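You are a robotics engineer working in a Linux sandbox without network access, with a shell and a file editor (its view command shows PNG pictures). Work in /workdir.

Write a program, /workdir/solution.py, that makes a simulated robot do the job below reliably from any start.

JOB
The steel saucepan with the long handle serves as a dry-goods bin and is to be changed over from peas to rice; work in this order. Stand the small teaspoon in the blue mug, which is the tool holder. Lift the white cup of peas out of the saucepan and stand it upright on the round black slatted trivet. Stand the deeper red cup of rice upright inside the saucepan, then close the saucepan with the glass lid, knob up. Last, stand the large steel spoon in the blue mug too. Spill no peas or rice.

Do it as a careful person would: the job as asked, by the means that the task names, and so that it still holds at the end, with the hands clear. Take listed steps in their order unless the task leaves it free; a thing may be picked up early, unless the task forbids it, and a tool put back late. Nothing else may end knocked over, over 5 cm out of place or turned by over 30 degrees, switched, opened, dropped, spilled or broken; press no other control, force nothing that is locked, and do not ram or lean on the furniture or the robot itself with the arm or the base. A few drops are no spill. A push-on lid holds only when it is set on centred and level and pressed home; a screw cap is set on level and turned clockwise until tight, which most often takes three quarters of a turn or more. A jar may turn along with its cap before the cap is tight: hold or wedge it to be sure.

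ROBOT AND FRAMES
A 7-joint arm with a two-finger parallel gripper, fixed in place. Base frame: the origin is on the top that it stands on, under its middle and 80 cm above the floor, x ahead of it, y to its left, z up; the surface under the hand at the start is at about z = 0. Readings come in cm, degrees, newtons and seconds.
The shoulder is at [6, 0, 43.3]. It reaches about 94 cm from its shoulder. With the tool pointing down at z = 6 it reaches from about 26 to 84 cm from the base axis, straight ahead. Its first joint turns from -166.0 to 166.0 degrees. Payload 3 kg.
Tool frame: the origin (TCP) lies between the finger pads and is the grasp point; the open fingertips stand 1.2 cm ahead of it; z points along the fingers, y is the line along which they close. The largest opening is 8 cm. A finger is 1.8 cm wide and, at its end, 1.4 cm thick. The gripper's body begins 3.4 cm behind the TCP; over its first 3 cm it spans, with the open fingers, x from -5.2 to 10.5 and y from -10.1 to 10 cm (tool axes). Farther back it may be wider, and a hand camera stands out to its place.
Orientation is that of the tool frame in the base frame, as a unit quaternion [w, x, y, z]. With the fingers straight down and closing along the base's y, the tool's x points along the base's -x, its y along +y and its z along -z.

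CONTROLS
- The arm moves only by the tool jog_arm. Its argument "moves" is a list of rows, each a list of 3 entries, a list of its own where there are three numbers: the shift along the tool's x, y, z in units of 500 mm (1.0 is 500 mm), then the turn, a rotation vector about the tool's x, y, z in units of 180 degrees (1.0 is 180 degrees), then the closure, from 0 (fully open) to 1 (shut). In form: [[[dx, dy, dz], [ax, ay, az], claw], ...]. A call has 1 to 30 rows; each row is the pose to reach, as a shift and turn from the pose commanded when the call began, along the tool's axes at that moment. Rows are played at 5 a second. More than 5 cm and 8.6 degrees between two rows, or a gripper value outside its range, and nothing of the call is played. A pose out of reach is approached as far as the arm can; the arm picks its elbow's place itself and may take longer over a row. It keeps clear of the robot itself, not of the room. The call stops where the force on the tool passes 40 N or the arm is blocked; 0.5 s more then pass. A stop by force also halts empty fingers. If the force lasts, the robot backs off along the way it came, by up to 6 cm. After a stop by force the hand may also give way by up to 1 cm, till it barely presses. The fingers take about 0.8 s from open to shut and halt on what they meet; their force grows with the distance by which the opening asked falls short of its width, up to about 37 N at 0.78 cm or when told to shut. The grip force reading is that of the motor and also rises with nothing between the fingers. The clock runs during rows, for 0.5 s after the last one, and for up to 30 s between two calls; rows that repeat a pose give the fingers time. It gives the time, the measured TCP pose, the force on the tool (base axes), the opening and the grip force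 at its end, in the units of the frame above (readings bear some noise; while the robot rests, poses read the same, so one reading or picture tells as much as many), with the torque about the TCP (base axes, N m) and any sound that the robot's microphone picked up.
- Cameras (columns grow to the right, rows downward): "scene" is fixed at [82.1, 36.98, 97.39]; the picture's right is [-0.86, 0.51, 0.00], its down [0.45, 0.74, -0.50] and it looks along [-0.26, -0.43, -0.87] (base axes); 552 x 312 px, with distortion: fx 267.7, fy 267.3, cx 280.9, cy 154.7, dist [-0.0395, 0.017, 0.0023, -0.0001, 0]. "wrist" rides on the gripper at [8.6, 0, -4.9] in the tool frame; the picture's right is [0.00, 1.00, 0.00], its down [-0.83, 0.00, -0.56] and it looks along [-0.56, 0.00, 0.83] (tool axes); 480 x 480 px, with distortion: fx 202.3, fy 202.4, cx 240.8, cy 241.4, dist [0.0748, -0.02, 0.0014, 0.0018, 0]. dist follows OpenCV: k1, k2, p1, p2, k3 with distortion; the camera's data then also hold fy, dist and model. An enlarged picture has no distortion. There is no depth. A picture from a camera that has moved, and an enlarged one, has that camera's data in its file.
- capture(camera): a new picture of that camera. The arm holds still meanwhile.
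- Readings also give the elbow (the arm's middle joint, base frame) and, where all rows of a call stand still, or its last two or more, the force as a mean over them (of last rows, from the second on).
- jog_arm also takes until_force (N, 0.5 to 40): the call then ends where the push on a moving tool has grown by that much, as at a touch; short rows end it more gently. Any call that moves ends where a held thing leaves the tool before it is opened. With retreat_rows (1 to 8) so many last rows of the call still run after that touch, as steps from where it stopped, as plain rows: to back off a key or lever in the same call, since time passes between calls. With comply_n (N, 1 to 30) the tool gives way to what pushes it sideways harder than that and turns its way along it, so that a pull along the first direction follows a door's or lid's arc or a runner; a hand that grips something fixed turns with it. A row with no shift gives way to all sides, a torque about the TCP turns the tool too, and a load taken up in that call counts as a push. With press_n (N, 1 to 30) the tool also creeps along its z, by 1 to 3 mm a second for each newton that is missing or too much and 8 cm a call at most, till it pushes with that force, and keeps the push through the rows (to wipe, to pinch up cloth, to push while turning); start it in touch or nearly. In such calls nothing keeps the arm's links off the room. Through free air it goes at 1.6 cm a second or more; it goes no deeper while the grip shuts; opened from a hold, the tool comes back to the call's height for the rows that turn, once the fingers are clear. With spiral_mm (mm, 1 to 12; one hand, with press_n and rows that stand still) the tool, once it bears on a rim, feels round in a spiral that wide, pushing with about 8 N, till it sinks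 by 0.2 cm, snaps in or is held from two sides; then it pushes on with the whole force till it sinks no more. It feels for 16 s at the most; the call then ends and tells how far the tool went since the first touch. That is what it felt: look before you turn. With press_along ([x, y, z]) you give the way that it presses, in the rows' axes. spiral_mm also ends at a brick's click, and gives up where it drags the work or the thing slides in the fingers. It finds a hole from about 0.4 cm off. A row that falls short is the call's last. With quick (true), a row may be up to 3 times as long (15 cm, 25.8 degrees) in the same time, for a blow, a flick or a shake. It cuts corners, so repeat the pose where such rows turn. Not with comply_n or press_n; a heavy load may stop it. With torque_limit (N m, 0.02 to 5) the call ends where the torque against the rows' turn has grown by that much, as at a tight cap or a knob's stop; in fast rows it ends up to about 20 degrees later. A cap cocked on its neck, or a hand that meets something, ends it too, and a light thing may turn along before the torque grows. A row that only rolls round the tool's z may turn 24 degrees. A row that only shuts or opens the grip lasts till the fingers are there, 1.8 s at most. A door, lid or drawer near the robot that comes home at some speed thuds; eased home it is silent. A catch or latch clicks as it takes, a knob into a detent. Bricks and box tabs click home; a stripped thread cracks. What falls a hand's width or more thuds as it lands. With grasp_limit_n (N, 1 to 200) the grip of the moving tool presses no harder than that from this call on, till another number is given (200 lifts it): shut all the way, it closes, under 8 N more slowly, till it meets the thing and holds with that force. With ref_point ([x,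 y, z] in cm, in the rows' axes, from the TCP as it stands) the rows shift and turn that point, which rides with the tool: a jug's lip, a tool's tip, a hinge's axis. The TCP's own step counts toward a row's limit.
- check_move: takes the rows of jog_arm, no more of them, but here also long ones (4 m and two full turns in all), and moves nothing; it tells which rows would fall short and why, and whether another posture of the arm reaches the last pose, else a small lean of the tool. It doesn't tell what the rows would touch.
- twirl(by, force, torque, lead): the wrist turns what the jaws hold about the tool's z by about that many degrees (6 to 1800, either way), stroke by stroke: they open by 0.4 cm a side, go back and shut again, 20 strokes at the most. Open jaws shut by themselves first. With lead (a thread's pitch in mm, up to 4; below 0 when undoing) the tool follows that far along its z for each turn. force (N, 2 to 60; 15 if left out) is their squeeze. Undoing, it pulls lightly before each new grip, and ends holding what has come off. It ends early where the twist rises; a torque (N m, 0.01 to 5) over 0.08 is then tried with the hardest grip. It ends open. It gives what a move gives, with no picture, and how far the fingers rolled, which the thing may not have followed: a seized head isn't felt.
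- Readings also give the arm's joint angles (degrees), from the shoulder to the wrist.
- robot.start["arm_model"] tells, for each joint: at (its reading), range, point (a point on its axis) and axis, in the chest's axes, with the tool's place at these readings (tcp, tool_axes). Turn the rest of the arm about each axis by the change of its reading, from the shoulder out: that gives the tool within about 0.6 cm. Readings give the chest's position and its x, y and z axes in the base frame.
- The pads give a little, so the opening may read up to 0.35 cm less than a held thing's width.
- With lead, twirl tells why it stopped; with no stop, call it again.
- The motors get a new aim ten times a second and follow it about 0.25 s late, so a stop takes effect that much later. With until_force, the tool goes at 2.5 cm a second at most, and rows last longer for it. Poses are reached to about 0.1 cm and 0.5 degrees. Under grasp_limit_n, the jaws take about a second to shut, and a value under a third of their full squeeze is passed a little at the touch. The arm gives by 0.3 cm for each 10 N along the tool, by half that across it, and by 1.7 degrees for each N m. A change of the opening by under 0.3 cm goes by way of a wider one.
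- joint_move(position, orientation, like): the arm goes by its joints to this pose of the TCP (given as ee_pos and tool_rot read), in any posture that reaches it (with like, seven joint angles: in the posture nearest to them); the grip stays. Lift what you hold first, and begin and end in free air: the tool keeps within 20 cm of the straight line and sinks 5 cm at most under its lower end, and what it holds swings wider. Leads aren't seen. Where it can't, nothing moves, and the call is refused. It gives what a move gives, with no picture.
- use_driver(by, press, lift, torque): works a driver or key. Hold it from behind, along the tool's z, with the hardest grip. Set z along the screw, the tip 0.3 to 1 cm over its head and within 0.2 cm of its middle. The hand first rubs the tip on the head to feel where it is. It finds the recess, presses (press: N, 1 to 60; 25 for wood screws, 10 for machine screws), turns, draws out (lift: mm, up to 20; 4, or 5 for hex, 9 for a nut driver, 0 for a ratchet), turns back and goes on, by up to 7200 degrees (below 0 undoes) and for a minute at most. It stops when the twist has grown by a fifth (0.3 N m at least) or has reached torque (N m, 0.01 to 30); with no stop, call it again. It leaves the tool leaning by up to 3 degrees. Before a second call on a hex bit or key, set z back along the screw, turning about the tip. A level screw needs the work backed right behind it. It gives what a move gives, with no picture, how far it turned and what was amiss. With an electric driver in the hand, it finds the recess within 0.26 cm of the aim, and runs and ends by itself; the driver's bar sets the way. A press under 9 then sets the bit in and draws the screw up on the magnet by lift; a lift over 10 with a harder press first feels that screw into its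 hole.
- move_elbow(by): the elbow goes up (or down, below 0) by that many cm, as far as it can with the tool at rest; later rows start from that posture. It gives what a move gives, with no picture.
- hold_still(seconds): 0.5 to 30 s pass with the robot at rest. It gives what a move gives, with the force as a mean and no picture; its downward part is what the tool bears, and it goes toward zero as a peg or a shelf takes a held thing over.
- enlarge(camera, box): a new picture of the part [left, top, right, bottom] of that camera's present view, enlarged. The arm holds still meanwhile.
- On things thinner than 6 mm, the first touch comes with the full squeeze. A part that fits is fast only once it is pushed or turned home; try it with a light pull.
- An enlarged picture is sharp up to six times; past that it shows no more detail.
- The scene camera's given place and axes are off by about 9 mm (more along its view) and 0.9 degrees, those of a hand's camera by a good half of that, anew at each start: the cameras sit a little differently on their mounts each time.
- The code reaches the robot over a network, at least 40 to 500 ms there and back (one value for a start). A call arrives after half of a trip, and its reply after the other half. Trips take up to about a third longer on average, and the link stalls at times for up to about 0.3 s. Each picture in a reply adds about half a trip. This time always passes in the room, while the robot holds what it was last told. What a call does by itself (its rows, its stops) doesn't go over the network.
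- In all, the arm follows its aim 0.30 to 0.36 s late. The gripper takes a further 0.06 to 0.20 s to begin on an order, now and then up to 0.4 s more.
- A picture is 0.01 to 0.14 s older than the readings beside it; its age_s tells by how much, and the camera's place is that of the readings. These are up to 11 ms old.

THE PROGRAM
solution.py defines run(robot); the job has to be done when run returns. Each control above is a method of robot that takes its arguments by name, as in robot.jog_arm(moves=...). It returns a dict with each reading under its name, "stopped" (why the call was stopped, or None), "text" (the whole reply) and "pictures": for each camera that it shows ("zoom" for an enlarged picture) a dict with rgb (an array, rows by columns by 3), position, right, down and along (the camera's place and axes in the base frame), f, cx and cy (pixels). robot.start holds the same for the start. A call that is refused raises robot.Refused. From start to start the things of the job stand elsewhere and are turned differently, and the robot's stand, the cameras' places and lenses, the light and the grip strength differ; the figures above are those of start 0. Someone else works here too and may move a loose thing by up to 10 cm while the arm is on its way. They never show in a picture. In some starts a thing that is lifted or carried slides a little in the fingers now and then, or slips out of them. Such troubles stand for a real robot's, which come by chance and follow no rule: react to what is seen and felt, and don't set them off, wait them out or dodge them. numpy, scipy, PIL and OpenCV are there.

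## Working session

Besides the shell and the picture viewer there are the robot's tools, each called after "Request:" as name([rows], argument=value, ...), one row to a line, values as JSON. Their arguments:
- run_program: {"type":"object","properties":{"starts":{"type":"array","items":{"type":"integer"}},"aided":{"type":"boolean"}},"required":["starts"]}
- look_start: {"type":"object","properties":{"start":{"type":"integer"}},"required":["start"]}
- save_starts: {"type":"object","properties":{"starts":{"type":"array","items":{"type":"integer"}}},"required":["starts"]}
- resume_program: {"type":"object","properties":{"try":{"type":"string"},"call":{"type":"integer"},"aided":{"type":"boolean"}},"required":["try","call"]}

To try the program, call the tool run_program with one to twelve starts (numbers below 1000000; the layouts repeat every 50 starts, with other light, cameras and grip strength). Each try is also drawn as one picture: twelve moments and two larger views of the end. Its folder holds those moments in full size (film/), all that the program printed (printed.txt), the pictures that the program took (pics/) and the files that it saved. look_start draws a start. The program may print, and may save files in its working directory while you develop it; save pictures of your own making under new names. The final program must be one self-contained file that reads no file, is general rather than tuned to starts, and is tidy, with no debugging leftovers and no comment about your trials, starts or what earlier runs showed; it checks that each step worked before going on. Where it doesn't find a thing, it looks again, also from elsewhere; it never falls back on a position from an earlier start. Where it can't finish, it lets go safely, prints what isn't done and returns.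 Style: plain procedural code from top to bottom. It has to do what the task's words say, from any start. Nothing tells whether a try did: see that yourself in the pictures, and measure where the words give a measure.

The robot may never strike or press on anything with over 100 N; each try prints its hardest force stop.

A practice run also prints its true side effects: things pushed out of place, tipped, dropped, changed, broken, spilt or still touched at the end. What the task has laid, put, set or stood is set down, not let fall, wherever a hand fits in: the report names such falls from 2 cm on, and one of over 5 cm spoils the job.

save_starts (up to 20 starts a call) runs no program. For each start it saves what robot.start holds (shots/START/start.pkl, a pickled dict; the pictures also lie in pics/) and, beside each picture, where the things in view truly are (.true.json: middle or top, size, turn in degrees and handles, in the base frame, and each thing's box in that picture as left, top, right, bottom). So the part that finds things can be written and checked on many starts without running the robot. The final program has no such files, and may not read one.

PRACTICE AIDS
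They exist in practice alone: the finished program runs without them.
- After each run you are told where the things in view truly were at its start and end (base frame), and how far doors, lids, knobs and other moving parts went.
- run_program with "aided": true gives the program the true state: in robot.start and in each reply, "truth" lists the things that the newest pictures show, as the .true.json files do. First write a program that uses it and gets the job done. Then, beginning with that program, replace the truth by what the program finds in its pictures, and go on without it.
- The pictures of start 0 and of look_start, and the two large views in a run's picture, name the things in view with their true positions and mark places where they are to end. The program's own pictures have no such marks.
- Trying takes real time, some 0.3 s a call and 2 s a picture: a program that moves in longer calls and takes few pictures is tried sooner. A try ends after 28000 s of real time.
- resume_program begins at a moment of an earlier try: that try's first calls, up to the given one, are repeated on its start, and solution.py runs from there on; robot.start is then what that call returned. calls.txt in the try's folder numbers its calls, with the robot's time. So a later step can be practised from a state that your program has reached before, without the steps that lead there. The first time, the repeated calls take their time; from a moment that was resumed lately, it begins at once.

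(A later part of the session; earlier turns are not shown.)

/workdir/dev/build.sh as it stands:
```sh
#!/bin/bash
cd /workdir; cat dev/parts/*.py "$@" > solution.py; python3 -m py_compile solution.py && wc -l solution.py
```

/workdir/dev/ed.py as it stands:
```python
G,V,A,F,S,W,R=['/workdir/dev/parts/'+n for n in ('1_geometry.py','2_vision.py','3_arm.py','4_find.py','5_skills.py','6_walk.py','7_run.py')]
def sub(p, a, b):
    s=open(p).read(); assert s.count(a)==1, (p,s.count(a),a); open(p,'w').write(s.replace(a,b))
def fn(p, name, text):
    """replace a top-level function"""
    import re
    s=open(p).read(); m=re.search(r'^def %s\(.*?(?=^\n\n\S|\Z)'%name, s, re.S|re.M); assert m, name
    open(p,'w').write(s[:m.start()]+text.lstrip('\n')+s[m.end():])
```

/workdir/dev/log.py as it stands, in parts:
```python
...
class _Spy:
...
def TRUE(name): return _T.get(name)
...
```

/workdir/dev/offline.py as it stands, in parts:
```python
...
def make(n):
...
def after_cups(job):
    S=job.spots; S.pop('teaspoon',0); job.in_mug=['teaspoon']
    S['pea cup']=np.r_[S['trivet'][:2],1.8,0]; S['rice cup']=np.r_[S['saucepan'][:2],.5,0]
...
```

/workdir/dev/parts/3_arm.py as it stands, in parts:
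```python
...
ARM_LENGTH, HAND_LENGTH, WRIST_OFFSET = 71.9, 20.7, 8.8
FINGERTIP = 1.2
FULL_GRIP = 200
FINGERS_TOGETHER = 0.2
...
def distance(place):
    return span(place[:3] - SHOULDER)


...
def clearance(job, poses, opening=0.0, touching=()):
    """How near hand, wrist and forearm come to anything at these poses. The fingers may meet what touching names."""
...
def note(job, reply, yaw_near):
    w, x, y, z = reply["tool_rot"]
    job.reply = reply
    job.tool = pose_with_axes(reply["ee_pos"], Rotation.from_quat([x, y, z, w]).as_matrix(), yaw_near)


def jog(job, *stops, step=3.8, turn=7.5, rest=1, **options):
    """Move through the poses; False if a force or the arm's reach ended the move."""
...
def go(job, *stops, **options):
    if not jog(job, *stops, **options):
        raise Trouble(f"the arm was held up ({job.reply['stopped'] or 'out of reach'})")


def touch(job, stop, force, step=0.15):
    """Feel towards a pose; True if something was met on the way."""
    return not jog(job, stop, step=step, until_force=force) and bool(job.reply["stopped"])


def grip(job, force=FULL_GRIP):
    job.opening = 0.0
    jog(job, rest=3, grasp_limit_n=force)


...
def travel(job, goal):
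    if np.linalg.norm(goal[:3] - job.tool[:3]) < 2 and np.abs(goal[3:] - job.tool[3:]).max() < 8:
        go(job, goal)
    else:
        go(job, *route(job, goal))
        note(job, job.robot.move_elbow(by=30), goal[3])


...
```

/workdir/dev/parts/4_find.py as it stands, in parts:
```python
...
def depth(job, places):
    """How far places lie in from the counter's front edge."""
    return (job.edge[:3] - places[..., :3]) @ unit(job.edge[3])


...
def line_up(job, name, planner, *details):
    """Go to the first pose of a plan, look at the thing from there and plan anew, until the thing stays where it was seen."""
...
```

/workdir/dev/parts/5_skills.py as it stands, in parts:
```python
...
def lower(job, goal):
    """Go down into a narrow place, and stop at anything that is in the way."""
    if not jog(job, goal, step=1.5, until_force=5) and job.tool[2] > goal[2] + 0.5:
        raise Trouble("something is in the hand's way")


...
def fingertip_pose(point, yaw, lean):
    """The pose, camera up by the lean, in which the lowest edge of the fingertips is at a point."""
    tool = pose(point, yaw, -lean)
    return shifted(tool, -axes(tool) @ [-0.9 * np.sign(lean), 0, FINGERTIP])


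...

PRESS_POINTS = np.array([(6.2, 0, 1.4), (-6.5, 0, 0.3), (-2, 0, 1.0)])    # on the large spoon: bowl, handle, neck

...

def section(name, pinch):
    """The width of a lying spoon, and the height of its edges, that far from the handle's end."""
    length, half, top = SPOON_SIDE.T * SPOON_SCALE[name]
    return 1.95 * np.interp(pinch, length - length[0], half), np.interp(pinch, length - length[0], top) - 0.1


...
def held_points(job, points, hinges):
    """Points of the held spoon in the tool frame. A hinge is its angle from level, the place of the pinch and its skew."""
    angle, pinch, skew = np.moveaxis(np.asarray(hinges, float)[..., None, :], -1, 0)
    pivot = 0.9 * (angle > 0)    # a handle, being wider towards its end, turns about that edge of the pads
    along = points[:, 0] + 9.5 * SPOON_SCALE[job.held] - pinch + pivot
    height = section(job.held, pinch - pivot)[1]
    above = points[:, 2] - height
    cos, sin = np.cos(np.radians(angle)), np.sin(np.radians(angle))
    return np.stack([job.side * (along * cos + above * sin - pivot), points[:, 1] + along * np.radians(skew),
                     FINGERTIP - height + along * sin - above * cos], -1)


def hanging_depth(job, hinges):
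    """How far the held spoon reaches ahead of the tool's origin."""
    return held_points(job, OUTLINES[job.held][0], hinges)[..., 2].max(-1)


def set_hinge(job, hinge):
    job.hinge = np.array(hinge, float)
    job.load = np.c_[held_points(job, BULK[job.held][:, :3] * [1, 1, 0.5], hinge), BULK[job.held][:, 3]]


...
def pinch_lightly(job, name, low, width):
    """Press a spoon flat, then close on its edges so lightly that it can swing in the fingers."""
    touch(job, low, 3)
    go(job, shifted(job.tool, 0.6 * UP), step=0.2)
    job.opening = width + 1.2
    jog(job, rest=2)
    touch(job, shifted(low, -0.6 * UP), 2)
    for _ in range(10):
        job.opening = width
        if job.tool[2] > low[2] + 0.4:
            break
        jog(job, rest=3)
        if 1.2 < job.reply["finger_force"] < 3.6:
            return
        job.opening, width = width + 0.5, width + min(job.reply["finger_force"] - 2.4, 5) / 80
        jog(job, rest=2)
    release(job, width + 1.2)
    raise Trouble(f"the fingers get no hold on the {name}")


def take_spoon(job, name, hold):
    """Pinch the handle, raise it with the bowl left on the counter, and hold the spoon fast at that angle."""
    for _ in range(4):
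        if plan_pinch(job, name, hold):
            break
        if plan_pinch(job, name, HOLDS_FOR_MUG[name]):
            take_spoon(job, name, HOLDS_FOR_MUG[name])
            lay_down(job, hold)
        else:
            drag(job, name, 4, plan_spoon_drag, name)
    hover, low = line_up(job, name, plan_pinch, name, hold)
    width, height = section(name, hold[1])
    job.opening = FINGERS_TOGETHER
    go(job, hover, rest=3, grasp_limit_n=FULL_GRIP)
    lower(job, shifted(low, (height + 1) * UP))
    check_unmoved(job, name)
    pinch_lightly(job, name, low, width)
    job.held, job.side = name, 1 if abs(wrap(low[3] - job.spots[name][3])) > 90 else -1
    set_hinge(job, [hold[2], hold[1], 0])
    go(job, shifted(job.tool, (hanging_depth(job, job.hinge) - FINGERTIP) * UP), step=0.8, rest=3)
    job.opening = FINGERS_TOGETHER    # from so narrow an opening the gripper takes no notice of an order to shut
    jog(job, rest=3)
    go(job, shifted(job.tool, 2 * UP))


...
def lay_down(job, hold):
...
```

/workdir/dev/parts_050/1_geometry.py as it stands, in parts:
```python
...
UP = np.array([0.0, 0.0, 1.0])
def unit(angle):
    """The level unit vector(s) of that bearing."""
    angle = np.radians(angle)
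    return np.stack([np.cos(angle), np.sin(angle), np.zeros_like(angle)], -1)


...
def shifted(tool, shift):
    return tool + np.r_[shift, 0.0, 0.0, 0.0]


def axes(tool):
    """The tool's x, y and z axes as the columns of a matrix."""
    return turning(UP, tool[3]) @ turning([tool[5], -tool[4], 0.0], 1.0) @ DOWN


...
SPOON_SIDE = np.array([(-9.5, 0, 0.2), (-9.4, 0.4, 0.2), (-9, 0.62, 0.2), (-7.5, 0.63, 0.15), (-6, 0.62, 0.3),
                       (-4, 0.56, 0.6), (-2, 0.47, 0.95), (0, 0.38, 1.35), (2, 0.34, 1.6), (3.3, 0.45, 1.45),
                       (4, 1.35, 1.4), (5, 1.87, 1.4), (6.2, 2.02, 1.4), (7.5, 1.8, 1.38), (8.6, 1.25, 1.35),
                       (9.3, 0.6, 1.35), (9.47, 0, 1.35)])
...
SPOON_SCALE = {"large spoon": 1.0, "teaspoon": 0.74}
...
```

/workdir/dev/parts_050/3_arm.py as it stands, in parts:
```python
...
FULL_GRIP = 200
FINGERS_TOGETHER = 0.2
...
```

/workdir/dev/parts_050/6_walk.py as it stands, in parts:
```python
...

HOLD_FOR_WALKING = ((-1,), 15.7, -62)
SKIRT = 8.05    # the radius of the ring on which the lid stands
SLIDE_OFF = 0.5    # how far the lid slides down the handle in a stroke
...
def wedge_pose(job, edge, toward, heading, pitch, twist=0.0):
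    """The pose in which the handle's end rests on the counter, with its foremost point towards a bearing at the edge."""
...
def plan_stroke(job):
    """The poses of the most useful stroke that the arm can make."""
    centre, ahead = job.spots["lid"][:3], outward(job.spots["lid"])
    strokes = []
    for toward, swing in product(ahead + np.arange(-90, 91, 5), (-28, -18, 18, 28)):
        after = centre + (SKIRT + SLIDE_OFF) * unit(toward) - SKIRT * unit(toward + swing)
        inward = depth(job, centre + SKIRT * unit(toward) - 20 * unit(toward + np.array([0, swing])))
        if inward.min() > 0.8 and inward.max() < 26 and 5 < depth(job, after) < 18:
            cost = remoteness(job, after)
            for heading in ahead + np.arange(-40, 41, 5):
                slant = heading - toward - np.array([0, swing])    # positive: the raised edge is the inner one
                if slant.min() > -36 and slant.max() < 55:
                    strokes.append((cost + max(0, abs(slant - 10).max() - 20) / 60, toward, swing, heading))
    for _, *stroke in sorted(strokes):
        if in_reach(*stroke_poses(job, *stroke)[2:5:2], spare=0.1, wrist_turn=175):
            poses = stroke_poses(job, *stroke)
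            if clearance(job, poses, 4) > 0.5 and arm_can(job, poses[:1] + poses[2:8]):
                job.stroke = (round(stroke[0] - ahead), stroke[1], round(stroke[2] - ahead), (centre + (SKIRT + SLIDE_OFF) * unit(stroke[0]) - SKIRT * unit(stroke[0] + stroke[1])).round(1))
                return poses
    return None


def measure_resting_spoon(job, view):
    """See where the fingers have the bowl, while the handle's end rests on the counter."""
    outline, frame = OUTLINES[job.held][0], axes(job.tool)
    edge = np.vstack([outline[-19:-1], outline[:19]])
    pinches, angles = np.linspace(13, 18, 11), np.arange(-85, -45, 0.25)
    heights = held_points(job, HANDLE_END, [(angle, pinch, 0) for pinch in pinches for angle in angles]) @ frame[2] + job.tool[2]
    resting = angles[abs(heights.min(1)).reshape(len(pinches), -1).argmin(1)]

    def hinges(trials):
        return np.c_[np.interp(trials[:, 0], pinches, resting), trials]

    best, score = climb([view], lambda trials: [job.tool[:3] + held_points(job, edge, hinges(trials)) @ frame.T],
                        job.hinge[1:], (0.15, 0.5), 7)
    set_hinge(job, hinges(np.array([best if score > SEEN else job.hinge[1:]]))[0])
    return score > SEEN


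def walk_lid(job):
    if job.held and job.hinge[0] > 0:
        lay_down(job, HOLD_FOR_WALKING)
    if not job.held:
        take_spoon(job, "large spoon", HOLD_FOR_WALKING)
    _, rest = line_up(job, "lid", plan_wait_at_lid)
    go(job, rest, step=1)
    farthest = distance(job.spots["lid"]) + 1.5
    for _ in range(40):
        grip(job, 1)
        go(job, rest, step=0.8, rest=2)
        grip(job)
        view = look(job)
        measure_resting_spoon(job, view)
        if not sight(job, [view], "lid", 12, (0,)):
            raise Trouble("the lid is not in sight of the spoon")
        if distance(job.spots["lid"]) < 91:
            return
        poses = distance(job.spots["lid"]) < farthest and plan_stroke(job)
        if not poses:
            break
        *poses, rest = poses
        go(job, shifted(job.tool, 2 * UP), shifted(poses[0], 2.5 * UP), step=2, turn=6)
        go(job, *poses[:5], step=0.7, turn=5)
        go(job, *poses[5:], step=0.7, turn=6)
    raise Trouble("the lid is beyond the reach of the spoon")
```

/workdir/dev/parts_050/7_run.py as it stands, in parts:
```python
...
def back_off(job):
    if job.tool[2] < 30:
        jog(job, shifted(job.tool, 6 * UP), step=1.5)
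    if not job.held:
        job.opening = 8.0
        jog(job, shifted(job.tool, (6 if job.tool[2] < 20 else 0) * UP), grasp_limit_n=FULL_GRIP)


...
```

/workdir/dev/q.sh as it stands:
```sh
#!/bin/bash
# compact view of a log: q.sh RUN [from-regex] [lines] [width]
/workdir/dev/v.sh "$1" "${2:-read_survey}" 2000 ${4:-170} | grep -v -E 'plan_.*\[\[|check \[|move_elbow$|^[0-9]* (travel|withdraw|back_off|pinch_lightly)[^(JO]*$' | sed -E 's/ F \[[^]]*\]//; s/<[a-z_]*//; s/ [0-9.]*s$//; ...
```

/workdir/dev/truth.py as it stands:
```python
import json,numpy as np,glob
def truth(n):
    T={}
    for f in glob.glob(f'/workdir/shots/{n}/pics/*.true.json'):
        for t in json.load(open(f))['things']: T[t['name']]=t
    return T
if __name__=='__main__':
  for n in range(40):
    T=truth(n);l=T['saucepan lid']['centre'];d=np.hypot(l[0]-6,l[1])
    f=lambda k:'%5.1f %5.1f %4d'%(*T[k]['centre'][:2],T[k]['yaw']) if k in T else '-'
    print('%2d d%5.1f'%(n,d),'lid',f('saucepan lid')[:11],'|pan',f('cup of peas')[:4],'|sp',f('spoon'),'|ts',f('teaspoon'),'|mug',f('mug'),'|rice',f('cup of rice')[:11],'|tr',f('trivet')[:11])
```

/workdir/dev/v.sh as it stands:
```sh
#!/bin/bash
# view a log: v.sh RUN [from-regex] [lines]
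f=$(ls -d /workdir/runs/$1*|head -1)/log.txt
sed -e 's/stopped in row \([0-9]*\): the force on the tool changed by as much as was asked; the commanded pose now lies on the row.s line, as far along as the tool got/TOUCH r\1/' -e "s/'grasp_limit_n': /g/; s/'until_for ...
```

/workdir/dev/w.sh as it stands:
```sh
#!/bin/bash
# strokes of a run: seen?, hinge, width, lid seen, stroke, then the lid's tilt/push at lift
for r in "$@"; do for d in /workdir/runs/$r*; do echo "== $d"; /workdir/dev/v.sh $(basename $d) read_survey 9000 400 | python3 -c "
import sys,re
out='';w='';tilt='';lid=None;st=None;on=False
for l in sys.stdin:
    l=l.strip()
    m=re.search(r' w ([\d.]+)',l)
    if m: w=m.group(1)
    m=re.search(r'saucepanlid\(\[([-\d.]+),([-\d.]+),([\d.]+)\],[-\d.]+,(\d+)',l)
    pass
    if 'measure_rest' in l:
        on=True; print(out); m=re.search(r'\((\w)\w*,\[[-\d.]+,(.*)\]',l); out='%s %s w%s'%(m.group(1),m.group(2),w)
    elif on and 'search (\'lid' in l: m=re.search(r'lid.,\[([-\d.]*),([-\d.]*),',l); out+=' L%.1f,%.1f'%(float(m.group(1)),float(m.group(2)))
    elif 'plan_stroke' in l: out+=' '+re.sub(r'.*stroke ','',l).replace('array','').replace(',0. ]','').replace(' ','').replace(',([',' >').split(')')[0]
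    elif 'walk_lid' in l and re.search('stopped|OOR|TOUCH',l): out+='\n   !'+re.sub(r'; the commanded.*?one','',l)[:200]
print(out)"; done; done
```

```bash
cd /workdir; python - <<'E'
import sys; sys.path.insert(0,'dev')
from ed import *
sub(S,'''def section(name, pinch):
    """The width of a lying spoon, and the height of its edges, that far from the handle's end."""
    length, half, top = SPOON_SIDE.T * SPOON_SCALE[name]
    return 1.95 * np.interp(pinch, length - length[0], half), np.interp(pinch, length - length[0], top) - 0.1
''','''def bearing_point(pinch):
    """The pads bear on the widest part of a spoon that is between them: how far that is from the handle's end."""
    return np.where(pinch > 10, np.clip(BOWL_MIDDLE, pinch - HALF_PAD, pinch + HALF_PAD), pinch - HALF_PAD)


def section(name, pinch):
    """The width of a lying spoon, and the height of its edges, where the pads bear on it."""
    length, half, top = SPOON_SIDE.T * SPOON_SCALE[name]
    length = length - length[0]
    return 1.95 * np.interp(bearing_point(pinch), length, half), np.interp(bearing_point(pinch), length, top) - 0.1
'''.replace('bearing_point','pivot_of'))
sub(S,'''    pivot = 0.9 * (angle > 0)    # a handle, being wider towards its end, turns about that edge of the pads
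    along = points[:, 0] + 9.5 * SPOON_SCALE[job.held] - pinch + pivot
    height = section(job.held, pinch - pivot)[1]
''','''    along = points[:, 0] + 9.5 * SPOON_SCALE[job.held] - pivot_of(pinch)
    height = section(job.held, pinch)[1]
''')
sub(S,"job.side * (along * cos + above * sin - pivot), points","job.side * (along * cos + above * sin + pivot_of(pinch) - pinch), points")
sub(S,"PRESS_POINTS = np","BOWL_MIDDLE = 15.7    # from the end of the large spoon's handle\nPRESS_POINTS = np")
sub(A,"FINGERTIP = 1.2\n","FINGERTIP, HALF_PAD = 1.2, 0.9\n")
sub(S,"[-0.9 * np.sign(lean), 0, FINGERTIP]","[-HALF_PAD * np.sign(lean), 0, FINGERTIP]")
sub(S,'''    touch(job, low, 3)
    go(job, shifted(job.tool, 0.6 * UP), step=0.2)
    job.opening = width + 1.2
    jog(job, rest=2)
''','''    touch(job, shifted(job.tool, (low[2] - job.tool[2]) * UP), 3)
    go(job, shifted(job.tool, 0.6 * UP), step=0.2)
    job.opening = width + 1.2
    jog(job, shifted(low, (job.tool[2] - low[2]) * UP), rest=2)
''')
sub(S,"    lower(job, shifted(low, (height + 1) * UP))","    lower(job, shifted(low, (height + 1) * UP - max(0, hold[1] - BOWL_MIDDLE) * unit(job.spots[name][3])))")
sub(W,"HOLD_FOR_WALKING = ((-1,), 15.7, -62)\n","")
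sub(W,'''    if job.held and job.hinge[0] > 0:
        lay_down(job, HOLD_FOR_WALKING)
    if not job.held:
        take_spoon(job, "large spoon", HOLD_FOR_WALKING)
''','''    hold = ((-1,), np.clip(distance(job.spots["lid"]) - 91.6, BOWL_MIDDLE, 18.5), -62)    # no nearer the tip than need be
    if job.held and (job.hinge[0] > 0 or job.attempt % 3 == 2):
        lay_down(job, hold)
    if not job.held:
        take_spoon(job, "large spoon", hold)
''')
sub(W,"clearance(job, poses, 4) > 0.5 and","clearance(job, poses, 4) > 0.1 and")
sub(W,"np.linspace(13, 18, 11)","np.linspace(13, 20, 15)")
E
cat > /tmp/p.py <<'E'
import sys; sys.path.insert(0,'/workdir/dev')
from offline import *
import time
for n in (31,14,5,28,27,37,2):
  for extra in (0,.5):
    job=make(n); after_cups(job); job.held='large spoon'; job.side=-1
    d=distance(job.spots['lid']); p=np.clip(d-91.6,15.7,18.5)+extra
    set_hinge(job,[-62,p,0]); out=[]; t=time.time()
    for k in range(14):
        P=plan_stroke(job)
        if not P or distance(job.spots['lid'])<100: break
        job.spots['lid'][:3]=job.stroke[3]; out.append('%d/%d:%.1f'%(*job.stroke[:2],distance(job.spots['lid'])))
    print(n,round(d,1),round(p,1),' '.join(out),'%.0fs'%(time.time()-t))
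E
python /tmp/p.py
```

```text
31 107.6 16.0 -30/18:107.1 30/-28:106.6 -40/28:105.3 -50/28:103.4 25/-28:103.2 -60/28:100.7 -70/28:97.7 6s
31 107.6 16.5 -35/18:106.9 30/-28:106.4 -40/28:105.1 -55/28:102.9 25/-28:102.7 -60/28:100.2 -65/28:97.5 9s
14 108.1 16.5 -30/18:107.6 20/-18:107.7 -35/18:107.0 20/-18:107.1 -40/18:106.2 -45/18:105.1 20/-28:105.2 -50/28:103.3 20/-28:103.4 -60/28:100.9 -70/28:97.8 20s
14 108.1 17.0 -35/18:107.4 20/-18:107.5 -40/18:106.6 -45/18:105.5 20/-28:105.6 -50/28:103.7 20/-28:103.8 -60/28:101.3 -65/28:98.6 16s
5 109.3 17.7 30/-18:108.9 -35/28:108.0 30/-28:107.4 -40/28:106.2 -55/28:104.0 25/-28:103.8 -60/28:101.3 -65/28:98.6 10s
5 109.3 18.2 -35/18:108.7 30/-28:108.2 -45/28:106.6 30/-28:106.0 -45/28:104.4 -60/28:101.9 20/-28:102.1 -65/28:99.3 9s
28 110.2 18.5 10/-18:110.7 15/-18:110.9 -15/18:111.2 10/-18:111.6 11s
28 110.2 19.0 20/-18:110.2 -35/18:109.5 -40/18:108.6 20/-28:108.8 -50/28:106.8 -55/28:104.6 15/-28:105.1 -60/28:102.6 20/-28:102.8 -70/28:99.8 16s
27 110.6 18.5 20/-18:110.7 -25/18:110.4 -25/18:110.2 20/-18:110.2 -30/18:109.8 20/-18:109.8 -35/18:109.2 20/-18:109.2 -40/18:108.4 -45/18:107.3 20/-28:107.4 -50/28:105.5 20/-28:105.6 -60/28:103.1 25s
27 110.6 19.0 -30/18:110.2 20/-18:110.2 -35/18:109.6 20/-18:109.6 -40/18:108.8 -50/18:107.5 20/-28:107.6 -55/28:105.4 -60/28:102.9 15/-28:103.4 -65/28:100.6 20/-28:100.8 -70/28:97.8 23s
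37 110.8 18.5 5/-18:111.5 10s
37 110.8 19.0 10/-18:111.2 15/-18:111.5 -15/18:111.7 5/-18:112.4 14s
2 113.1 18.5  6s
2 113.1 19.0  7s
```

```bash
cd /workdir; python - <<'E'
import sys; sys.path.insert(0,'dev')
from ed import *
sub(W,"and 5 < depth(job, after) < 18:","and 5 < depth(job, after) < 18 and distance(after) < distance(centre) + 0.35:")
sub(W,"BOWL_MIDDLE, 18.5), -62)","BOWL_MIDDLE, 18.8), -62)")
E
dev/build.sh dev/log.py
```

```text
1279 solution.py
```

Request:
run_program(starts=[12,14,5,27], aided=true)

```text
start 12: the program ran to its end; ended at 1020 s after 463 calls; force stops 0; side effects: none; picture: runs/051_start12/film.png
truly, at the start (base frame, cm): teaspoon middle [53.7, 58.0, 0.7], turned -135.0 degrees; mug middle [76.2, 44.0, 4.8], turned -45.0 degrees; cup of peas middle [60.8, 34.0, 4.3], turned -135.0 degrees; trivet middle [15.7, 22.9, 0.9], turned -101.0 degrees; cup of rice middle [50.1, 19.8, 4.3], turned -26.0 degrees; saucepan middle [66.7, 28.1, 4.9], turned -45.0 degrees; saucepan lid middle [74.2, 80.5, 2.9], turned 43.0 degrees; spoon middle [57.5, 50.4, 0.9], turned 43.0 degrees; quail egg middle [51.2, -9.1, 18.5], turned 14.0 degrees; quail egg middle [48.1, -9.6, 18.1], turned 13.0 degrees; aluminium pot middle [47.0, -11.7, 18.4], turned -135.0 degrees; quail egg middle [51.4, -13.4, 20.0], turned 70.0 degrees; quail egg middle [50.0, -11.8, 17.5], turned -105.0 degrees; quail egg middle [53.0, -12.0, 18.0], turned -6.0 degrees; quail egg middle [46.9, -12.4, 17.7], turned 74.0 degrees; quail egg middle [48.9, -14.1, 19.0], turned -66.0 degrees
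truly, at the end (base frame, cm): teaspoon middle [72.7, 43.8, 7.3], turned 31.0 degrees; mug middle [76.2, 44.0, 4.8], turned -45.0 degrees; cup of peas middle [19.7, 23.8, 5.6], turned -136.0 degrees; trivet middle [15.7, 22.9, 0.9], turned -101.0 degrees; cup of rice middle [60.8, 33.9, 4.8], turned -28.0 degrees; saucepan middle [66.7, 28.1, 4.9], turned -45.0 degrees; saucepan lid middle [60.9, 33.8, 12.0], turned 146.0 degrees; spoon middle [72.7, 43.9, 9.6], turned 34.0 degrees; garlic bulb middle [84.1, 54.5, 4.4], turned -115.0 degrees; mortar middle [87.0, 33.3, 4.3], turned -135.0 degrees; carrot middle [98.3, 54.5, 3.4], turned -127.0 degrees; wooden board middle [94.0, 58.7, 0.9], turned -133.0 degrees; peeled quail egg middle [100.5, 39.3, 1.7], turned 45.0 degrees; steel bowl middle [89.8, 16.3, 4.3], turned -135.0 degrees; peeled quail egg middle [102.9, 36.9, 1.7], turned 28.0 degrees; peeled quail egg middle [103.6, 42.4, 1.7], turned -117.0 degrees
truly, parts that move: left burner knob turns from 0 (shut) to 160 (open) degrees: 0 at the start, 0 to 0 on the way, 0 at the end; right pot cupboard door turns from 0 (shut) to 108 (open) degrees: 0 at the start, 0 to 0 on the way, 0 at the end; left pot cupboard door turns from 0 (shut) to 108 (open) degrees: 0 at the start, 0 to 0 on the way, 0 at the end; top counter unit drawer slides from 0 (shut) to 475 (open) mm: 0 at the start, 0 to 0 on the way, 0 at the end
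Trouble: the teaspoon slipped out of the fingers.
Trouble: the hand finds no way to the teaspoon.

start 14: the program ran to its end; ended at 1128 s after 571 calls; force stops 1, the hardest at 40 N; side effects: none; picture: runs/051_start14/film.png
truly, at the start (base frame, cm): teaspoon middle [82.1, 0.0, 0.7], turned -79.0 degrees; mug middle [92.3, -25.1, 4.8], turned -92.0 degrees; cup of peas middle [77.0, -19.0, 4.3], turned 180.0 degrees; trivet middle [40.1, 2.4, 0.9], turned -8.0 degrees; cup of rice middle [59.5, -21.8, 4.3], turned 30.0 degrees; saucepan middle [77.0, -27.4, 4.9], turned -90.0 degrees; saucepan lid middle [114.0, 3.3, 2.9], turned 135.0 degrees; spoon middle [69.3, 4.2, 0.9], turned -125.0 degrees; skimmer middle [26.3, -38.5, 24.2], turned 149.0 degrees; quail egg middle [32.8, -46.3, 20.3], turned -171.0 degrees; aluminium pot middle [35.0, -41.5, 18.4], turned 180.0 degrees; quail egg middle [32.1, -44.4, 18.3], turned 93.0 degrees; quail egg middle [34.6, -44.6, 19.0], turned -111.0 degrees; quail egg middle [34.4, -41.9, 17.7], turned 29.0 degrees; quail egg middle [37.2, -40.8, 18.1], turned -32.0 degrees; quail egg middle [36.8, -45.9, 20.0], turned 25.0 degrees
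truly, at the end (base frame, cm): teaspoon middle [89.4, -22.6, 7.6], turned -17.0 degrees; mug middle [92.3, -25.1, 4.8], turned -92.0 degrees; cup of peas middle [40.4, 2.5, 5.6], turned 180.0 degrees; trivet middle [40.1, 2.4, 0.9], turned -8.0 degrees; cup of rice middle [77.2, -19.3, 4.8], turned 32.0 degrees; saucepan middle [77.1, -27.9, 4.9], turned -90.0 degrees; saucepan lid middle [77.0, -19.7, 12.0], turned -145.0 degrees; spoon middle [95.6, -24.3, 8.8], turned 165.0 degrees; mortar middle [95.0, -38.0, 4.3], turned 180.0 degrees; garlic bulb middle [108.0, -21.0, 4.4], turned -160.0 degrees; carrot middle [118.0, -31.0, 3.4], turned -172.0 degrees; peeled quail egg middle [108.8, -43.4, 1.7], turned 0.0 degrees; steel bowl middle [85.0, -52.0, 4.3], turned 180.0 degrees; wooden board middle [118.0, -25.0, 0.9], turned -178.0 degrees; peeled quail egg middle [108.8, -46.8, 1.7], turned -17.0 degrees; peeled quail egg middle [113.2, -43.3, 1.7], turned -162.0 degrees
truly, parts that move: left burner knob turns from 0 (shut) to 160 (open) degrees: 0 at the start, 0 to 0 on the way, 0 at the end; right pot cupboard door turns from 0 (shut) to 108 (open) degrees: 0 at the start, 0 to 0 on the way, 0 at the end; top counter unit drawer slides from 0 (shut) to 475 (open) mm: 0 at the start, 0 to 0 on the way, 0 at the end; second counter unit drawer slides from 0 (shut) to 475 (open) mm: 0 at the start, 0 to 0 on the way, 0 at the end
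Trouble: the hand finds no way to the mug.
Trouble: the lid is beyond the reach of the spoon.
Trouble: the lid is beyond the reach of the spoon.

start 5: the program ran to its end; ended at 1113 s after 611 calls; force stops 0; side effects: none; picture: runs/051_start5/film.png
truly, at the start (base frame, cm): teaspoon middle [84.1, 4.9, 0.7], turned 88.0 degrees; mug middle [85.0, -22.8, 4.8], turned -90.0 degrees; cup of peas middle [67.0, -19.0, 4.3], turned 180.0 degrees; trivet middle [33.8, -7.7, 0.9], turned -8.0 degrees; cup of rice middle [49.4, -26.3, 4.3], turned 153.0 degrees; saucepan middle [67.0, -27.4, 4.9], turned -90.0 degrees; saucepan lid middle [115.3, 2.8, 2.9], turned 55.0 degrees; spoon middle [69.7, -0.1, 0.9], turned 180.0 degrees; quail egg middle [27.2, -40.8, 18.1], turned -32.0 degrees; quail egg middle [29.7, -42.7, 18.5], turned -31.0 degrees; aluminium pot middle [25.0, -41.5, 18.4], turned 180.0 degrees; quail egg middle [24.4, -41.9, 17.7], turned 29.0 degrees; quail egg middle [27.0, -43.7, 17.5], turned -151.0 degrees; skimmer middle [16.3, -38.5, 24.2], turned 149.0 degrees; quail egg middle [26.8, -45.9, 20.0], turned 25.0 degrees; left burner knob middle [25.0, -18.9, 5.1], turned to 0.0 degrees (shut 0.0, open 160.0)
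truly, at the end (base frame, cm): teaspoon middle [83.5, -18.7, 7.4], turned -61.0 degrees; mug middle [85.0, -22.8, 4.8], turned -90.0 degrees; cup of peas middle [33.9, -7.7, 5.6], turned 180.0 degrees; trivet middle [33.8, -7.7, 0.9], turned -8.0 degrees; cup of rice middle [66.9, -19.1, 4.8], turned 167.0 degrees; saucepan middle [67.0, -27.4, 4.9], turned -90.0 degrees; saucepan lid middle [115.3, 2.8, 2.9], turned 55.0 degrees; spoon middle [53.2, 9.2, 0.9], turned -165.0 degrees; left burner knob middle [25.0, -18.9, 5.1], turned to 0.0 degrees (shut 0.0, open 160.0)
truly, parts that move: left burner knob turns from 0 (shut) to 160 (open) degrees: 0 at the start, 0 to 0 on the way, 0 at the end; right pot cupboard door turns from 0 (shut) to 108 (open) degrees: 0 at the start, 0 to 0 on the way, 0 at the end
Trouble: the large spoon slipped out of the fingers.
Trouble: the fingers get no hold on the large spoon.
Trouble: the fingers get no hold on the large spoon.
Trouble: the large spoon slipped out of the fingers.
Trouble: the fingers get no hold on the large spoon.
Trouble: the hand finds no way to the large spoon.
Trouble: the large spoon slipped out of the fingers.
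Trouble: the large spoon slipped out of the fingers.
Trouble: the fingers get no hold on the large spoon.
Trouble: the large spoon slipped out of the fingers.
Trouble: the large spoon slipped out of the fingers.
Trouble: the large spoon slipped out of the fingers.
Trouble: the fingers get no hold on the large spoon.
Trouble: the large spoon slipped out of the fingers.
Not done: lid onto the saucepan, large spoon into the mug.

start 27: the program ran to its end; ended at 1049 s after 711 calls; force stops 0; side effects: none; picture: runs/051_start27/film.png
truly, at the start (base frame, cm): teaspoon middle [86.8, 5.8, 0.7], turned 171.0 degrees; mug middle [93.5, -19.2, 4.8], turned 3.0 degrees; cup of peas middle [77.0, -19.0, 4.3], turned 180.0 degrees; trivet middle [38.7, 2.1, 0.9], turned 62.0 degrees; cup of rice middle [62.1, -14.4, 4.3], turned 0.0 degrees; saucepan middle [77.0, -27.4, 4.9], turned -90.0 degrees; saucepan lid middle [116.6, 3.2, 2.9], turned 62.0 degrees; spoon middle [79.7, -0.1, 0.9], turned 180.0 degrees; skimmer middle [26.3, -38.5, 24.2], turned 149.0 degrees; aluminium pot middle [35.0, -41.5, 18.4], turned 180.0 degrees; quail egg middle [32.8, -46.3, 20.3], turned -171.0 degrees; quail egg middle [37.2, -40.8, 18.1], turned -32.0 degrees; quail egg middle [36.8, -45.9, 20.0], turned 25.0 degrees; quail egg middle [34.6, -44.6, 19.0], turned -111.0 degrees; quail egg middle [39.7, -42.7, 18.5], turned -31.0 degrees; quail egg middle [34.4, -41.9, 17.7], turned 29.0 degrees
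truly, at the end (base frame, cm): mug middle [93.5, -19.2, 4.8], turned 3.0 degrees; cup of peas middle [38.7, 2.2, 5.6], turned -163.0 degrees; trivet middle [38.7, 2.1, 0.9], turned 62.0 degrees; cup of rice middle [77.1, -18.8, 4.8], turned -150.0 degrees; saucepan middle [77.0, -27.4, 4.9], turned -90.0 degrees; saucepan lid middle [116.6, 3.2, 2.9], turned 62.0 degrees; spoon middle [68.9, 7.9, 0.9], turned 180.0 degrees; left burner knob middle [35.0, -19.0, 5.1], turned to 0.0 degrees (shut 0.0, open 160.0)
truly, parts that move: left burner knob turns from 0 (shut) to 160 (open) degrees: 0 at the start, 0 to 0 on the way, 0 at the end; right pot cupboard door turns from 0 (shut) to 108 (open) degrees: 0 at the start, 0 to 0 on the way, 0 at the end; top counter unit drawer slides from 0 (shut) to 475 (open) mm: 0 at the start, 0 to 0 on the way, 0 at the end; right burner knob turns from 0 (shut) to 160 (open) degrees: 0 at the start, 0 to 0 on the way, 0 at the end; second counter unit drawer slides from 0 (shut) to 475 (open) mm: 0 at the start, 0 to 0 on the way, 0 at the end
Trouble: the rice cup is not to be seen.
Trouble: the fingers get no hold on the large spoon.
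Trouble: the fingers get no hold on the large spoon.
Trouble: the fingers get no hold on the large spoon.
Trouble: the fingers get no hold on the large spoon.
Trouble: the fingers get no hold on the large spoon.
Trouble: the fingers get no hold on the large spoon.
Trouble: the large spoon slipped out of the fingers.
Trouble: the large spoon has moved.
Trouble: the fingers get no hold on the large spoon.
Trouble: the fingers get no hold on the large spoon.
Trouble: the fingers get no hold on the large spoon.
Trouble: the large spoon slipped out of the fingers.
Trouble: the fingers get no hold on the large spoon.
Trouble: the fingers get no hold on the large spoon.
Not done: lid onto the saucepan, large spoon into the mug.
```

```bash
cd /workdir; dev/q.sh 051_start5 'pinch_lightly.*walk\|take_spoon<walk' 1 >/dev/null; grep -n "take_spoon<walk_lid" runs/051_start5/log.txt | head -3 | cut -c1-100; n=$(grep -n "take_spoon<walk_lid" runs/051_start5/log.txt | head -1 | cut -d: -f1); sed -n "$n,+75p" runs/051_start5/log.txt | grep -v "plan_\|move_elbow\|travel<" | sed -E 's/stopped in row [0-9]*: //; s/the force on the tool changed.*(spoon|$)/T \1/; s/ F \[[^]]*\]//' | cut -c1-170
```

```text
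202:169 take_spoon<walk_lid {'grasp_limit_n': 200} [43.75, 6.47, 11.19] F [0.1, -0.1, -0.6] w 0.23  
215:181 take_spoon<walk_lid  [43.74, 6.33, 15.35] F [-0.3, -0.4, -0.4] w 3.45      spoon([52.3,6.3,0
216:182 take_spoon<walk_lid  [43.74, 6.33, 15.35] F [-0.3, 0.1, -0.3] w 0.29     
169 take_spoon<walk_lid {'grasp_limit_n': 200} [43.75, 6.47, 11.19] w 0.23     
170 lower<take_spoon {'until_force': 5} [45.79, 6.36, 3.66] w 0.23     
171 capture
   * search ('large spoon', [52.07, 6.48, 0.0, 180.2], 0.52) 2.0s
172 touch<pinch_lightly {'until_force': 3} [45.92, 6.42, 2.3] w 0.01   T 
173 pinch_lightly<take_spoon  [45.8, 6.45, 2.91] w 0.24     
174 pinch_lightly<take_spoon  [43.81, 6.55, 2.96] w 4.75     
175 touch<pinch_lightly {'until_force': 2} [43.84, 6.31, 1.24] w 4.75   T 
176 pinch_lightly<take_spoon  [43.84, 6.31, 1.24] w 3.53      spoon([52.2,6.4,0.9],-179.0,2)
177 pinch_lightly<take_spoon  [43.77, 6.33, 1.23] w 4.03      spoon([52.2,6.4,0.9],-179.0,0)
178 pinch_lightly<take_spoon  [43.77, 6.33, 1.23] w 3.55     
179 pinch_lightly<take_spoon  [43.77, 6.33, 1.23] w 4.04     
180 pinch_lightly<take_spoon  [43.77, 6.33, 1.24] w 3.47 f1.8    
181 take_spoon<walk_lid  [43.74, 6.33, 15.35] w 3.45      spoon([52.3,6.3,0.9],180.0,14)
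182 take_spoon<walk_lid  [43.74, 6.33, 15.35] w 0.29     
183 back_off  [43.87, 6.35, 21.43] w 0.29     
184 back_off {'grasp_limit_n': 200} [43.87, 6.35, 21.43] w 8.0     
189 capture
   * search ('large spoon', [52.07, 6.12, 0.0, 180.38], 0.59) 2.2s
192 take_spoon<walk_lid {'grasp_limit_n': 200} [43.75, 6.13, 11.17] w 0.22     
193 lower<take_spoon {'until_force': 5} [45.81, 6.05, 3.44] w 0.22     
194 capture
   * search ('large spoon', [51.95, 6.12, 0.0, 181.12], 0.36) 2.0s
195 touch<pinch_lightly {'until_force': 3} [45.91, 6.03, 2.17] w 0.19   T 
196 pinch_lightly<take_spoon  [45.93, 6.05, 2.77] w 0.22      spoon([52.3,6.3,0.9],-180.0,14)
197 pinch_lightly<take_spoon  [43.75, 6.18, 2.8] w 4.7      spoon([52.3,6.6,0.9],-180.0,4)
198 touch<pinch_lightly {'until_force': 2} [43.67, 6.0, 1.24] w 4.7   T 
199 pinch_lightly<take_spoon  [43.68, 6.0, 1.24] w 3.54      spoon([52.3,6.3,0.9],-179.0,14)
200 pinch_lightly<take_spoon  [43.68, 6.0, 1.24] w 4.03     
201 pinch_lightly<take_spoon  [43.68, 6.0, 1.24] w 3.5     
202 pinch_lightly<take_spoon  [43.68, 6.0, 1.24] w 4.03     
203 pinch_lightly<take_spoon  [43.68, 6.0, 1.24] w 3.43     
204 pinch_lightly<take_spoon  [43.68, 6.0, 1.24] w 4.02     
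205 pinch_lightly<take_spoon  [43.68, 6.0, 1.24] w 3.45     
206 pinch_lightly<take_spoon  [43.68, 6.0, 1.24] w 3.94     
207 pinch_lightly<take_spoon  [43.68, 6.0, 1.24] w 3.43     
208 pinch_lightly<take_spoon  [43.68, 6.0, 1.24] w 3.92     
209 pinch_lightly<take_spoon  [43.68, 6.0, 1.24] w 3.42     
210 pinch_lightly<take_spoon  [43.68, 6.0, 1.24] w 3.93     
211 pinch_lightly<take_spoon  [43.68, 6.0, 1.24] w 3.34     
212 pinch_lightly<take_spoon  [43.68, 6.0, 1.24] w 3.84     
213 pinch_lightly<take_spoon  [43.68, 6.0, 1.24] w 3.32     
214 pinch_lightly<take_spoon  [43.68, 6.0, 1.24] w 3.86     
215 pinch_lightly<take_spoon  [43.68, 6.0, 1.24] w 3.34     
216 pinch_lightly<take_spoon  [43.68, 6.0, 1.24] w 3.86     
217 pinch_lightly<take_spoon  [43.67, 6.0, 1.24] w 3.26 f1.1    
218 pinch_lightly<take_spoon  [43.68, 6.0, 1.24] w 3.75     
219 release<pinch_lightly {'grasp_limit_n': 200} [43.68, 6.0, 1.24] w 4.46     
220 back_off  [43.75, 6.07, 7.37] w 4.46     
221 back_off {'grasp_limit_n': 200} [43.73, 5.87, 13.27] w 7.93     
226 capture
   * search ('large spoon', [52.1, 5.97, 0.0, 180.0], 0.56) 2.4s
229 take_spoon<walk_lid {'grasp_limit_n': 200} [43.76, 5.89, 11.2] w 0.14     
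230 lower<take_spoon {'until_force': 5} [45.94, 5.93, 3.52] w 0.14     
231 capture
   * search ('large spoon', [52.0, 6.1, 0.0, 182.5], 0.36) 2.1s
232 touch<pinch_lightly {'until_force': 3} [45.89, 5.93, 2.18] w 0.15   T 
233 pinch_lightly<take_spoon  [45.96, 5.99, 2.8] w 0.17      spoon([52.3,6.3,0.9],-179.0,14)
234 pinch_lightly<take_spoon  [43.73, 6.01, 2.8] w 4.75      spoon([52.2,6.9,0.9],-180.0,17)
235 touch<pinch_lightly {'until_force': 2} [43.79, 5.94, 1.5] w 4.75   T 
236 pinch_lightly<take_spoon  [43.73, 5.85, 1.54] w 3.55      spoon([51.8,9.9,1.8],-152.0,49)
237 pinch_lightly<take_spoon  [43.72, 5.86, 1.47] w 4.05     
```

```bash
cd /workdir; cat dev/build.sh; grep -n "read_survey" runs/051_start5/log.txt; sed -n 180,202p runs/051_start5/log.txt | cut -c1-150; sed -n 166,172p runs/051_start5/calls.txt | cut -c1-140; grep -n "take_spoon<walk_lid" runs/051_start14/log.txt | cut -c1-150; dev/w.sh 051_start14 | cut -c1-150 | head -60
```

```text
#!/bin/bash
cd /workdir; cat dev/parts/*.py "$@" > solution.py; python3 -m py_compile solution.py && wc -l solution.py
20:   * read_survey ([], [-0.34, -0.03, -0.28, 0.44, -0.27, 0.05], [74.6, 13.7, 0.0, 90.2]) 52.7s
149 take_spoon<take_spoon  [72.42, 4.33, 13.66] F [-0.1, 0.4, -0.4] w 1.14 f2.9     spoon([69.5,4.7,7.8],174.0,58)
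150 take_spoon<take_spoon  [72.42, 4.33, 13.66] F [0.5, 0.3, 0.3] w 1.01     
151 take_spoon<take_spoon  [72.41, 4.36, 15.66] F [-1.1, -0.2, -1.1] w 1.01      spoon([69.5,4.7,9.8],174.0,58)
   * plan_lay_down [[57.3, 6.6, 12.4, 180.2, 8.0, 0.0], [57.3, 6.6, 1.2, 180.2, 0.0, 0.0]] 1.8s
153 travel<lay_down  [57.31, 6.73, 15.42] F [0.1, -0.1, -0.6] w 1.01      spoon([53.6,6.7,10.1],-179.0,49)
154 move_elbow
155 touch<lay_down {'until_force': 4} [57.21, 6.6, 12.4] F [0.0, -0.4, 1.2] w 1.01      spoon([53.5,6.6,7.0],-180.0,49)
156 grip<lay_down {'grasp_limit_n': 1} [57.2, 6.61, 12.31] F [0.4, -0.1, -0.4] w 1.12 f4.2    
157 lay_down<take_spoon {'until_force': 10} [57.38, 6.55, 1.54] F [-0.5, -0.4, -0.6] w 1.12 f3.9     spoon([52.2,6.5,1.0],-180.0,3)
158 release<lay_down {'grasp_limit_n': 200} [57.38, 6.55, 1.54] F [0.0, 0.1, -0.5] w 2.42     
159 withdraw<lay_down  [57.4, 6.56, 4.54] F [-0.5, -0.6, 0.9] w 2.42     
160 withdraw<lay_down  [57.22, 6.52, 12.73] F [-1.2, -0.2, 0.1] w 7.98     
161 capture
   * search ('large spoon', [52.15, 6.47, 0.0, 180.18], 0.74) 2.0s
   * plan_pinch [[43.8, 6.4, 1.2, 180.2, 0.0, 0.0]] 0.9s
   * plan_pinch [[43.8, 6.4, 1.2, 180.2, 0.0, 0.0]] 0.7s
164 travel<line_up  [43.98, 6.37, 11.1] F [-0.4, -0.3, -0.2] w 7.98     
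165 move_elbow
166 capture
   * search ('large spoon', [52.07, 6.45, 0.0, 180.18], 0.75) 2.4s
   * plan_pinch [[43.8, 6.4, 1.2, 180.2, 0.0, 0.0]] 1.0s
168 travel<line_up  [43.72, 6.41, 11.22] F [-0.4, -0.7, 0.1] w 7.98     
169 take_spoon<walk_lid {'grasp_limit_n': 200} [43.75, 6.47, 11.19] F [0.1, -0.1, -0.6] w 0.23     
166 331.2 s capture
167 333.8 s check_move
168 334.9 s jog_arm
169 336.4 s jog_arm
170 340.6 s jog_arm
171 340.6 s capture
172 345.5 s jog_arm
211:183 take_spoon<walk_lid {'grasp_limit_n': 200} [56.8, 6.69, 11.24] F [0.6, 0.1, -0.1] w 0.26     
222:193 take_spoon<walk_lid  [56.9, 6.81, 14.27] F [-0.6, 0.4, 1.1] w 3.91 f1.2     spoon([60.8,6.8,8.5],180.0,59)
223:194 take_spoon<walk_lid  [56.9, 6.81, 14.26] F [-0.6, 0.9, -0.4] w 3.79     
224:195 take_spoon<walk_lid  [56.92, 6.78, 16.21] F [0.4, 0.0, -0.3] w 3.79      spoon([60.9,6.7,10.4],180.0,59)
301:256 take_spoon<walk_lid {'grasp_limit_n': 200} [57.76, 2.77, 11.26] F [-0.5, -0.4, -0.7] w 0.19     
324:278 take_spoon<walk_lid  [57.9, 2.85, 14.37] F [-0.6, -0.9, 0.0] w 3.91 f3.9     spoon([62.0,2.9,9.7],-179.0,45)
325:279 take_spoon<walk_lid  [57.9, 2.85, 14.35] F [-0.4, 0.5, -1.5] w 3.86     
326:280 take_spoon<walk_lid  [57.9, 2.73, 16.32] F [0.0, 0.0, 0.3] w 3.86      spoon([62.0,2.7,11.6],-179.0,45)
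== /workdir/runs/051_start14

T 16.8,-0.38 w3.82 L113.8,3.3 (-35,18,0 >113.2,0.7,0.]
T 16.65,-0.25 w3.82 L113.2,0.8 None5.4s L113.3,0.8
T 16.76,-0.19 w3.81 L113.2,0.8 (20,-18,-10 >113.2,3.5,0.]
T 16.72,-0.75 w3.77 L113.0,3.5 None4.6s L113.1,3.5
T 15.57,0.88 w3.87 L113.0,3.5 (-35,18,-5 >112.4,0.9,0.]
T 15.46,1.0 w3.83 L113.0,1.5 (-35,18,-5 >112.3,-1.1,0.]
T 15.47,1.25 w3.89 L112.2,-0.9 (20,-28,-15 >112.3,3.1,0.]
T 15.47,1.31 w3.86 L112.5,2.9 (-40,18,0 >111.7,0.4,0.]
T 15.59,1.06 w3.87 L111.8,0.4 (-50,18,0 >110.4,-1.9,0.]
T 15.7,0.81 w3.86 L111.3,-1.3 (20,-28,-15 >111.5,2.8,0.]
T 15.85,0.81 w3.89 L111.7,2.7 (-50,28,0 >109.8,-0.9,0.]
T 15.59,0.81 w3.86 L110.6,0.1 (-55,28,-5 >108.4,-3.2,0.]
T 15.62,1.0 w3.85 L109.6,-2.0 (15,-18,-15 >109.9,0.6,0.]
T 15.81,0.69 w3.88 L109.8,0.6 (-55,28,-10 >107.5,-2.8,0.]
T 15.7,0.88 w3.87 L107.7,-2.5 (15,-18,-15 >108.,0.2,0.]
T 15.87,0.5 w3.87 L108.0,0.1 (-60,28,-15 >105.5,-3.1,0.]
T 15.92,0.63 w3.87 L106.0,-2.9 (15,-18,-15 >106.3,-0.3,0.]
T 15.61,0.25 w3.88 L106.1,-0.4 (-65,28,-15 >103.2,-3.3,0.]
T 15.87,0.57 w3.88 L103.5,-3.1 (20,-28,-15 >103.7,1.,0.]
T 15.89,0.19 w3.85 L103.7,0.8 (-70,28,-20 >100.7,-1.9,0.]
T 16.02,0.63 w3.85 L101.8,-1.3 (-75,28,-25 >98.5,-3.6,0.]
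T 15.68,0.69 w3.89 L99.0,-3.4 (20,-28,-15 >99.3,0.6,0.]
T 15.94,0.5 w3.85 L99.2,0.3 (-80,28,-30 >95.8,-1.7,0.]
T 15.94,0.62 w3.85 L96.1,-1.6 L96.2,-1.7 L96.2,-1.7 L87.4,0.4 L87.4,0.4 L87.4,0.4 L77.0,-19.7
```

```bash
cd /workdir; cat > dev/t_tip.py <<'E'

def tjob(robot):
    T = {t['name']: t for t in robot.start['truth']}
    job = SimpleNamespace(robot=robot, mount=np.array([-0.34, -0.03, -0.28, 0.44, -0.27, 0.05]), spots={}, in_mug=['teaspoon'], held=None, load=None, opening=8.0, attempt=0, edge=np.array([74.6, 13.7, 0.0, 90.2]))
    for k, v in {'saucepan': (67, -19, 0, 0), 'mug': (85, -21, 0, -90), 'trivet': (33.8, -7.7, 0, 0), 'pea cup': (33.8, -7.7, 1.8, 0), 'rice cup': (67, -19, .5, 0), 'lid': (115.3, 2.8, 0, 0), 'large spoon': (52.07, 6.45, 0, 180)}.items(): job.spots[k] = np.array(v, float)
    j = robot.start["joint angles"]; note(job, robot.start, 180)
    return job
def st(job, tag):
    t = TRUE('spoon'); c = (np.array(t[0]) - job.tool[:3]) @ axes(job.tool)
    print(f"{tag}:w{job.reply['grip_width']} f{job.reply['finger_force']:.0f} c({c[0]:.1f},{c[2]:.1f}) r{np.hypot(c[0], c[2]):.2f} t{t[2]}", end=' | ')
def run(robot):
    robot = _Spy(robot); job = tjob(robot); name = 'large spoon'
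    for p, force, up in [(17.6, 4, 0), (18.3, 4, 0), (18.8, 4, 0), (17.6, 4, 0.5), (18.3, 8, 0)]:
        print(); print(p, force, up, end=': ')
        try:
            hold = ((-1,), p, -62)
            hover, low = line_up(job, name, plan_pinch, name, hold)
            job.opening = FINGERS_TOGETHER; go(job, hover, rest=3, grasp_limit_n=FULL_GRIP)
            lower(job, shifted(low, 2.3 * UP - (p - BOWL_MIDDLE) * unit(job.spots[name][3])))
            touch(job, shifted(job.tool, (low[2] - job.tool[2]) * UP), 3)
            go(job, shifted(job.tool, 0.6 * UP), step=0.2)
            job.opening = 5.0; jog(job, shifted(low, (job.tool[2] - low[2]) * UP), rest=2)
            touch(job, shifted(low, -0.6 * UP), 2)
            if up: go(job, shifted(job.tool, up * UP))
            grip(job, force); jog(job, rest=5); st(job, 'g')
            job.held, job.side = name, -1; set_hinge(job, [-62, p, 0])
            go(job, shifted(job.tool, (hanging_depth(job, job.hinge) - FINGERTIP - up) * UP), step=0.8, rest=3); st(job, 'up')
            grip(job); st(job, 'full')
            go(job, shifted(job.tool, 2 * UP))
            rest = wedge_pose(job, np.array([88., 6, 0]), 0, 0, 20)
            travel(job, shifted(rest, 5 * UP)); go(job, rest, step=1)
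            for k in range(3):
                grip(job, 1); go(job, rest, rest=2); grip(job); st(job, 's')
            lay_down(job, hold)
        except Trouble as e:
            print('TROUBLE', e, end=''); job.held = None; back_off(job)
E
dev/build.sh dev/log.py dev/t_tip.py
```

```text
1315 solution.py
```

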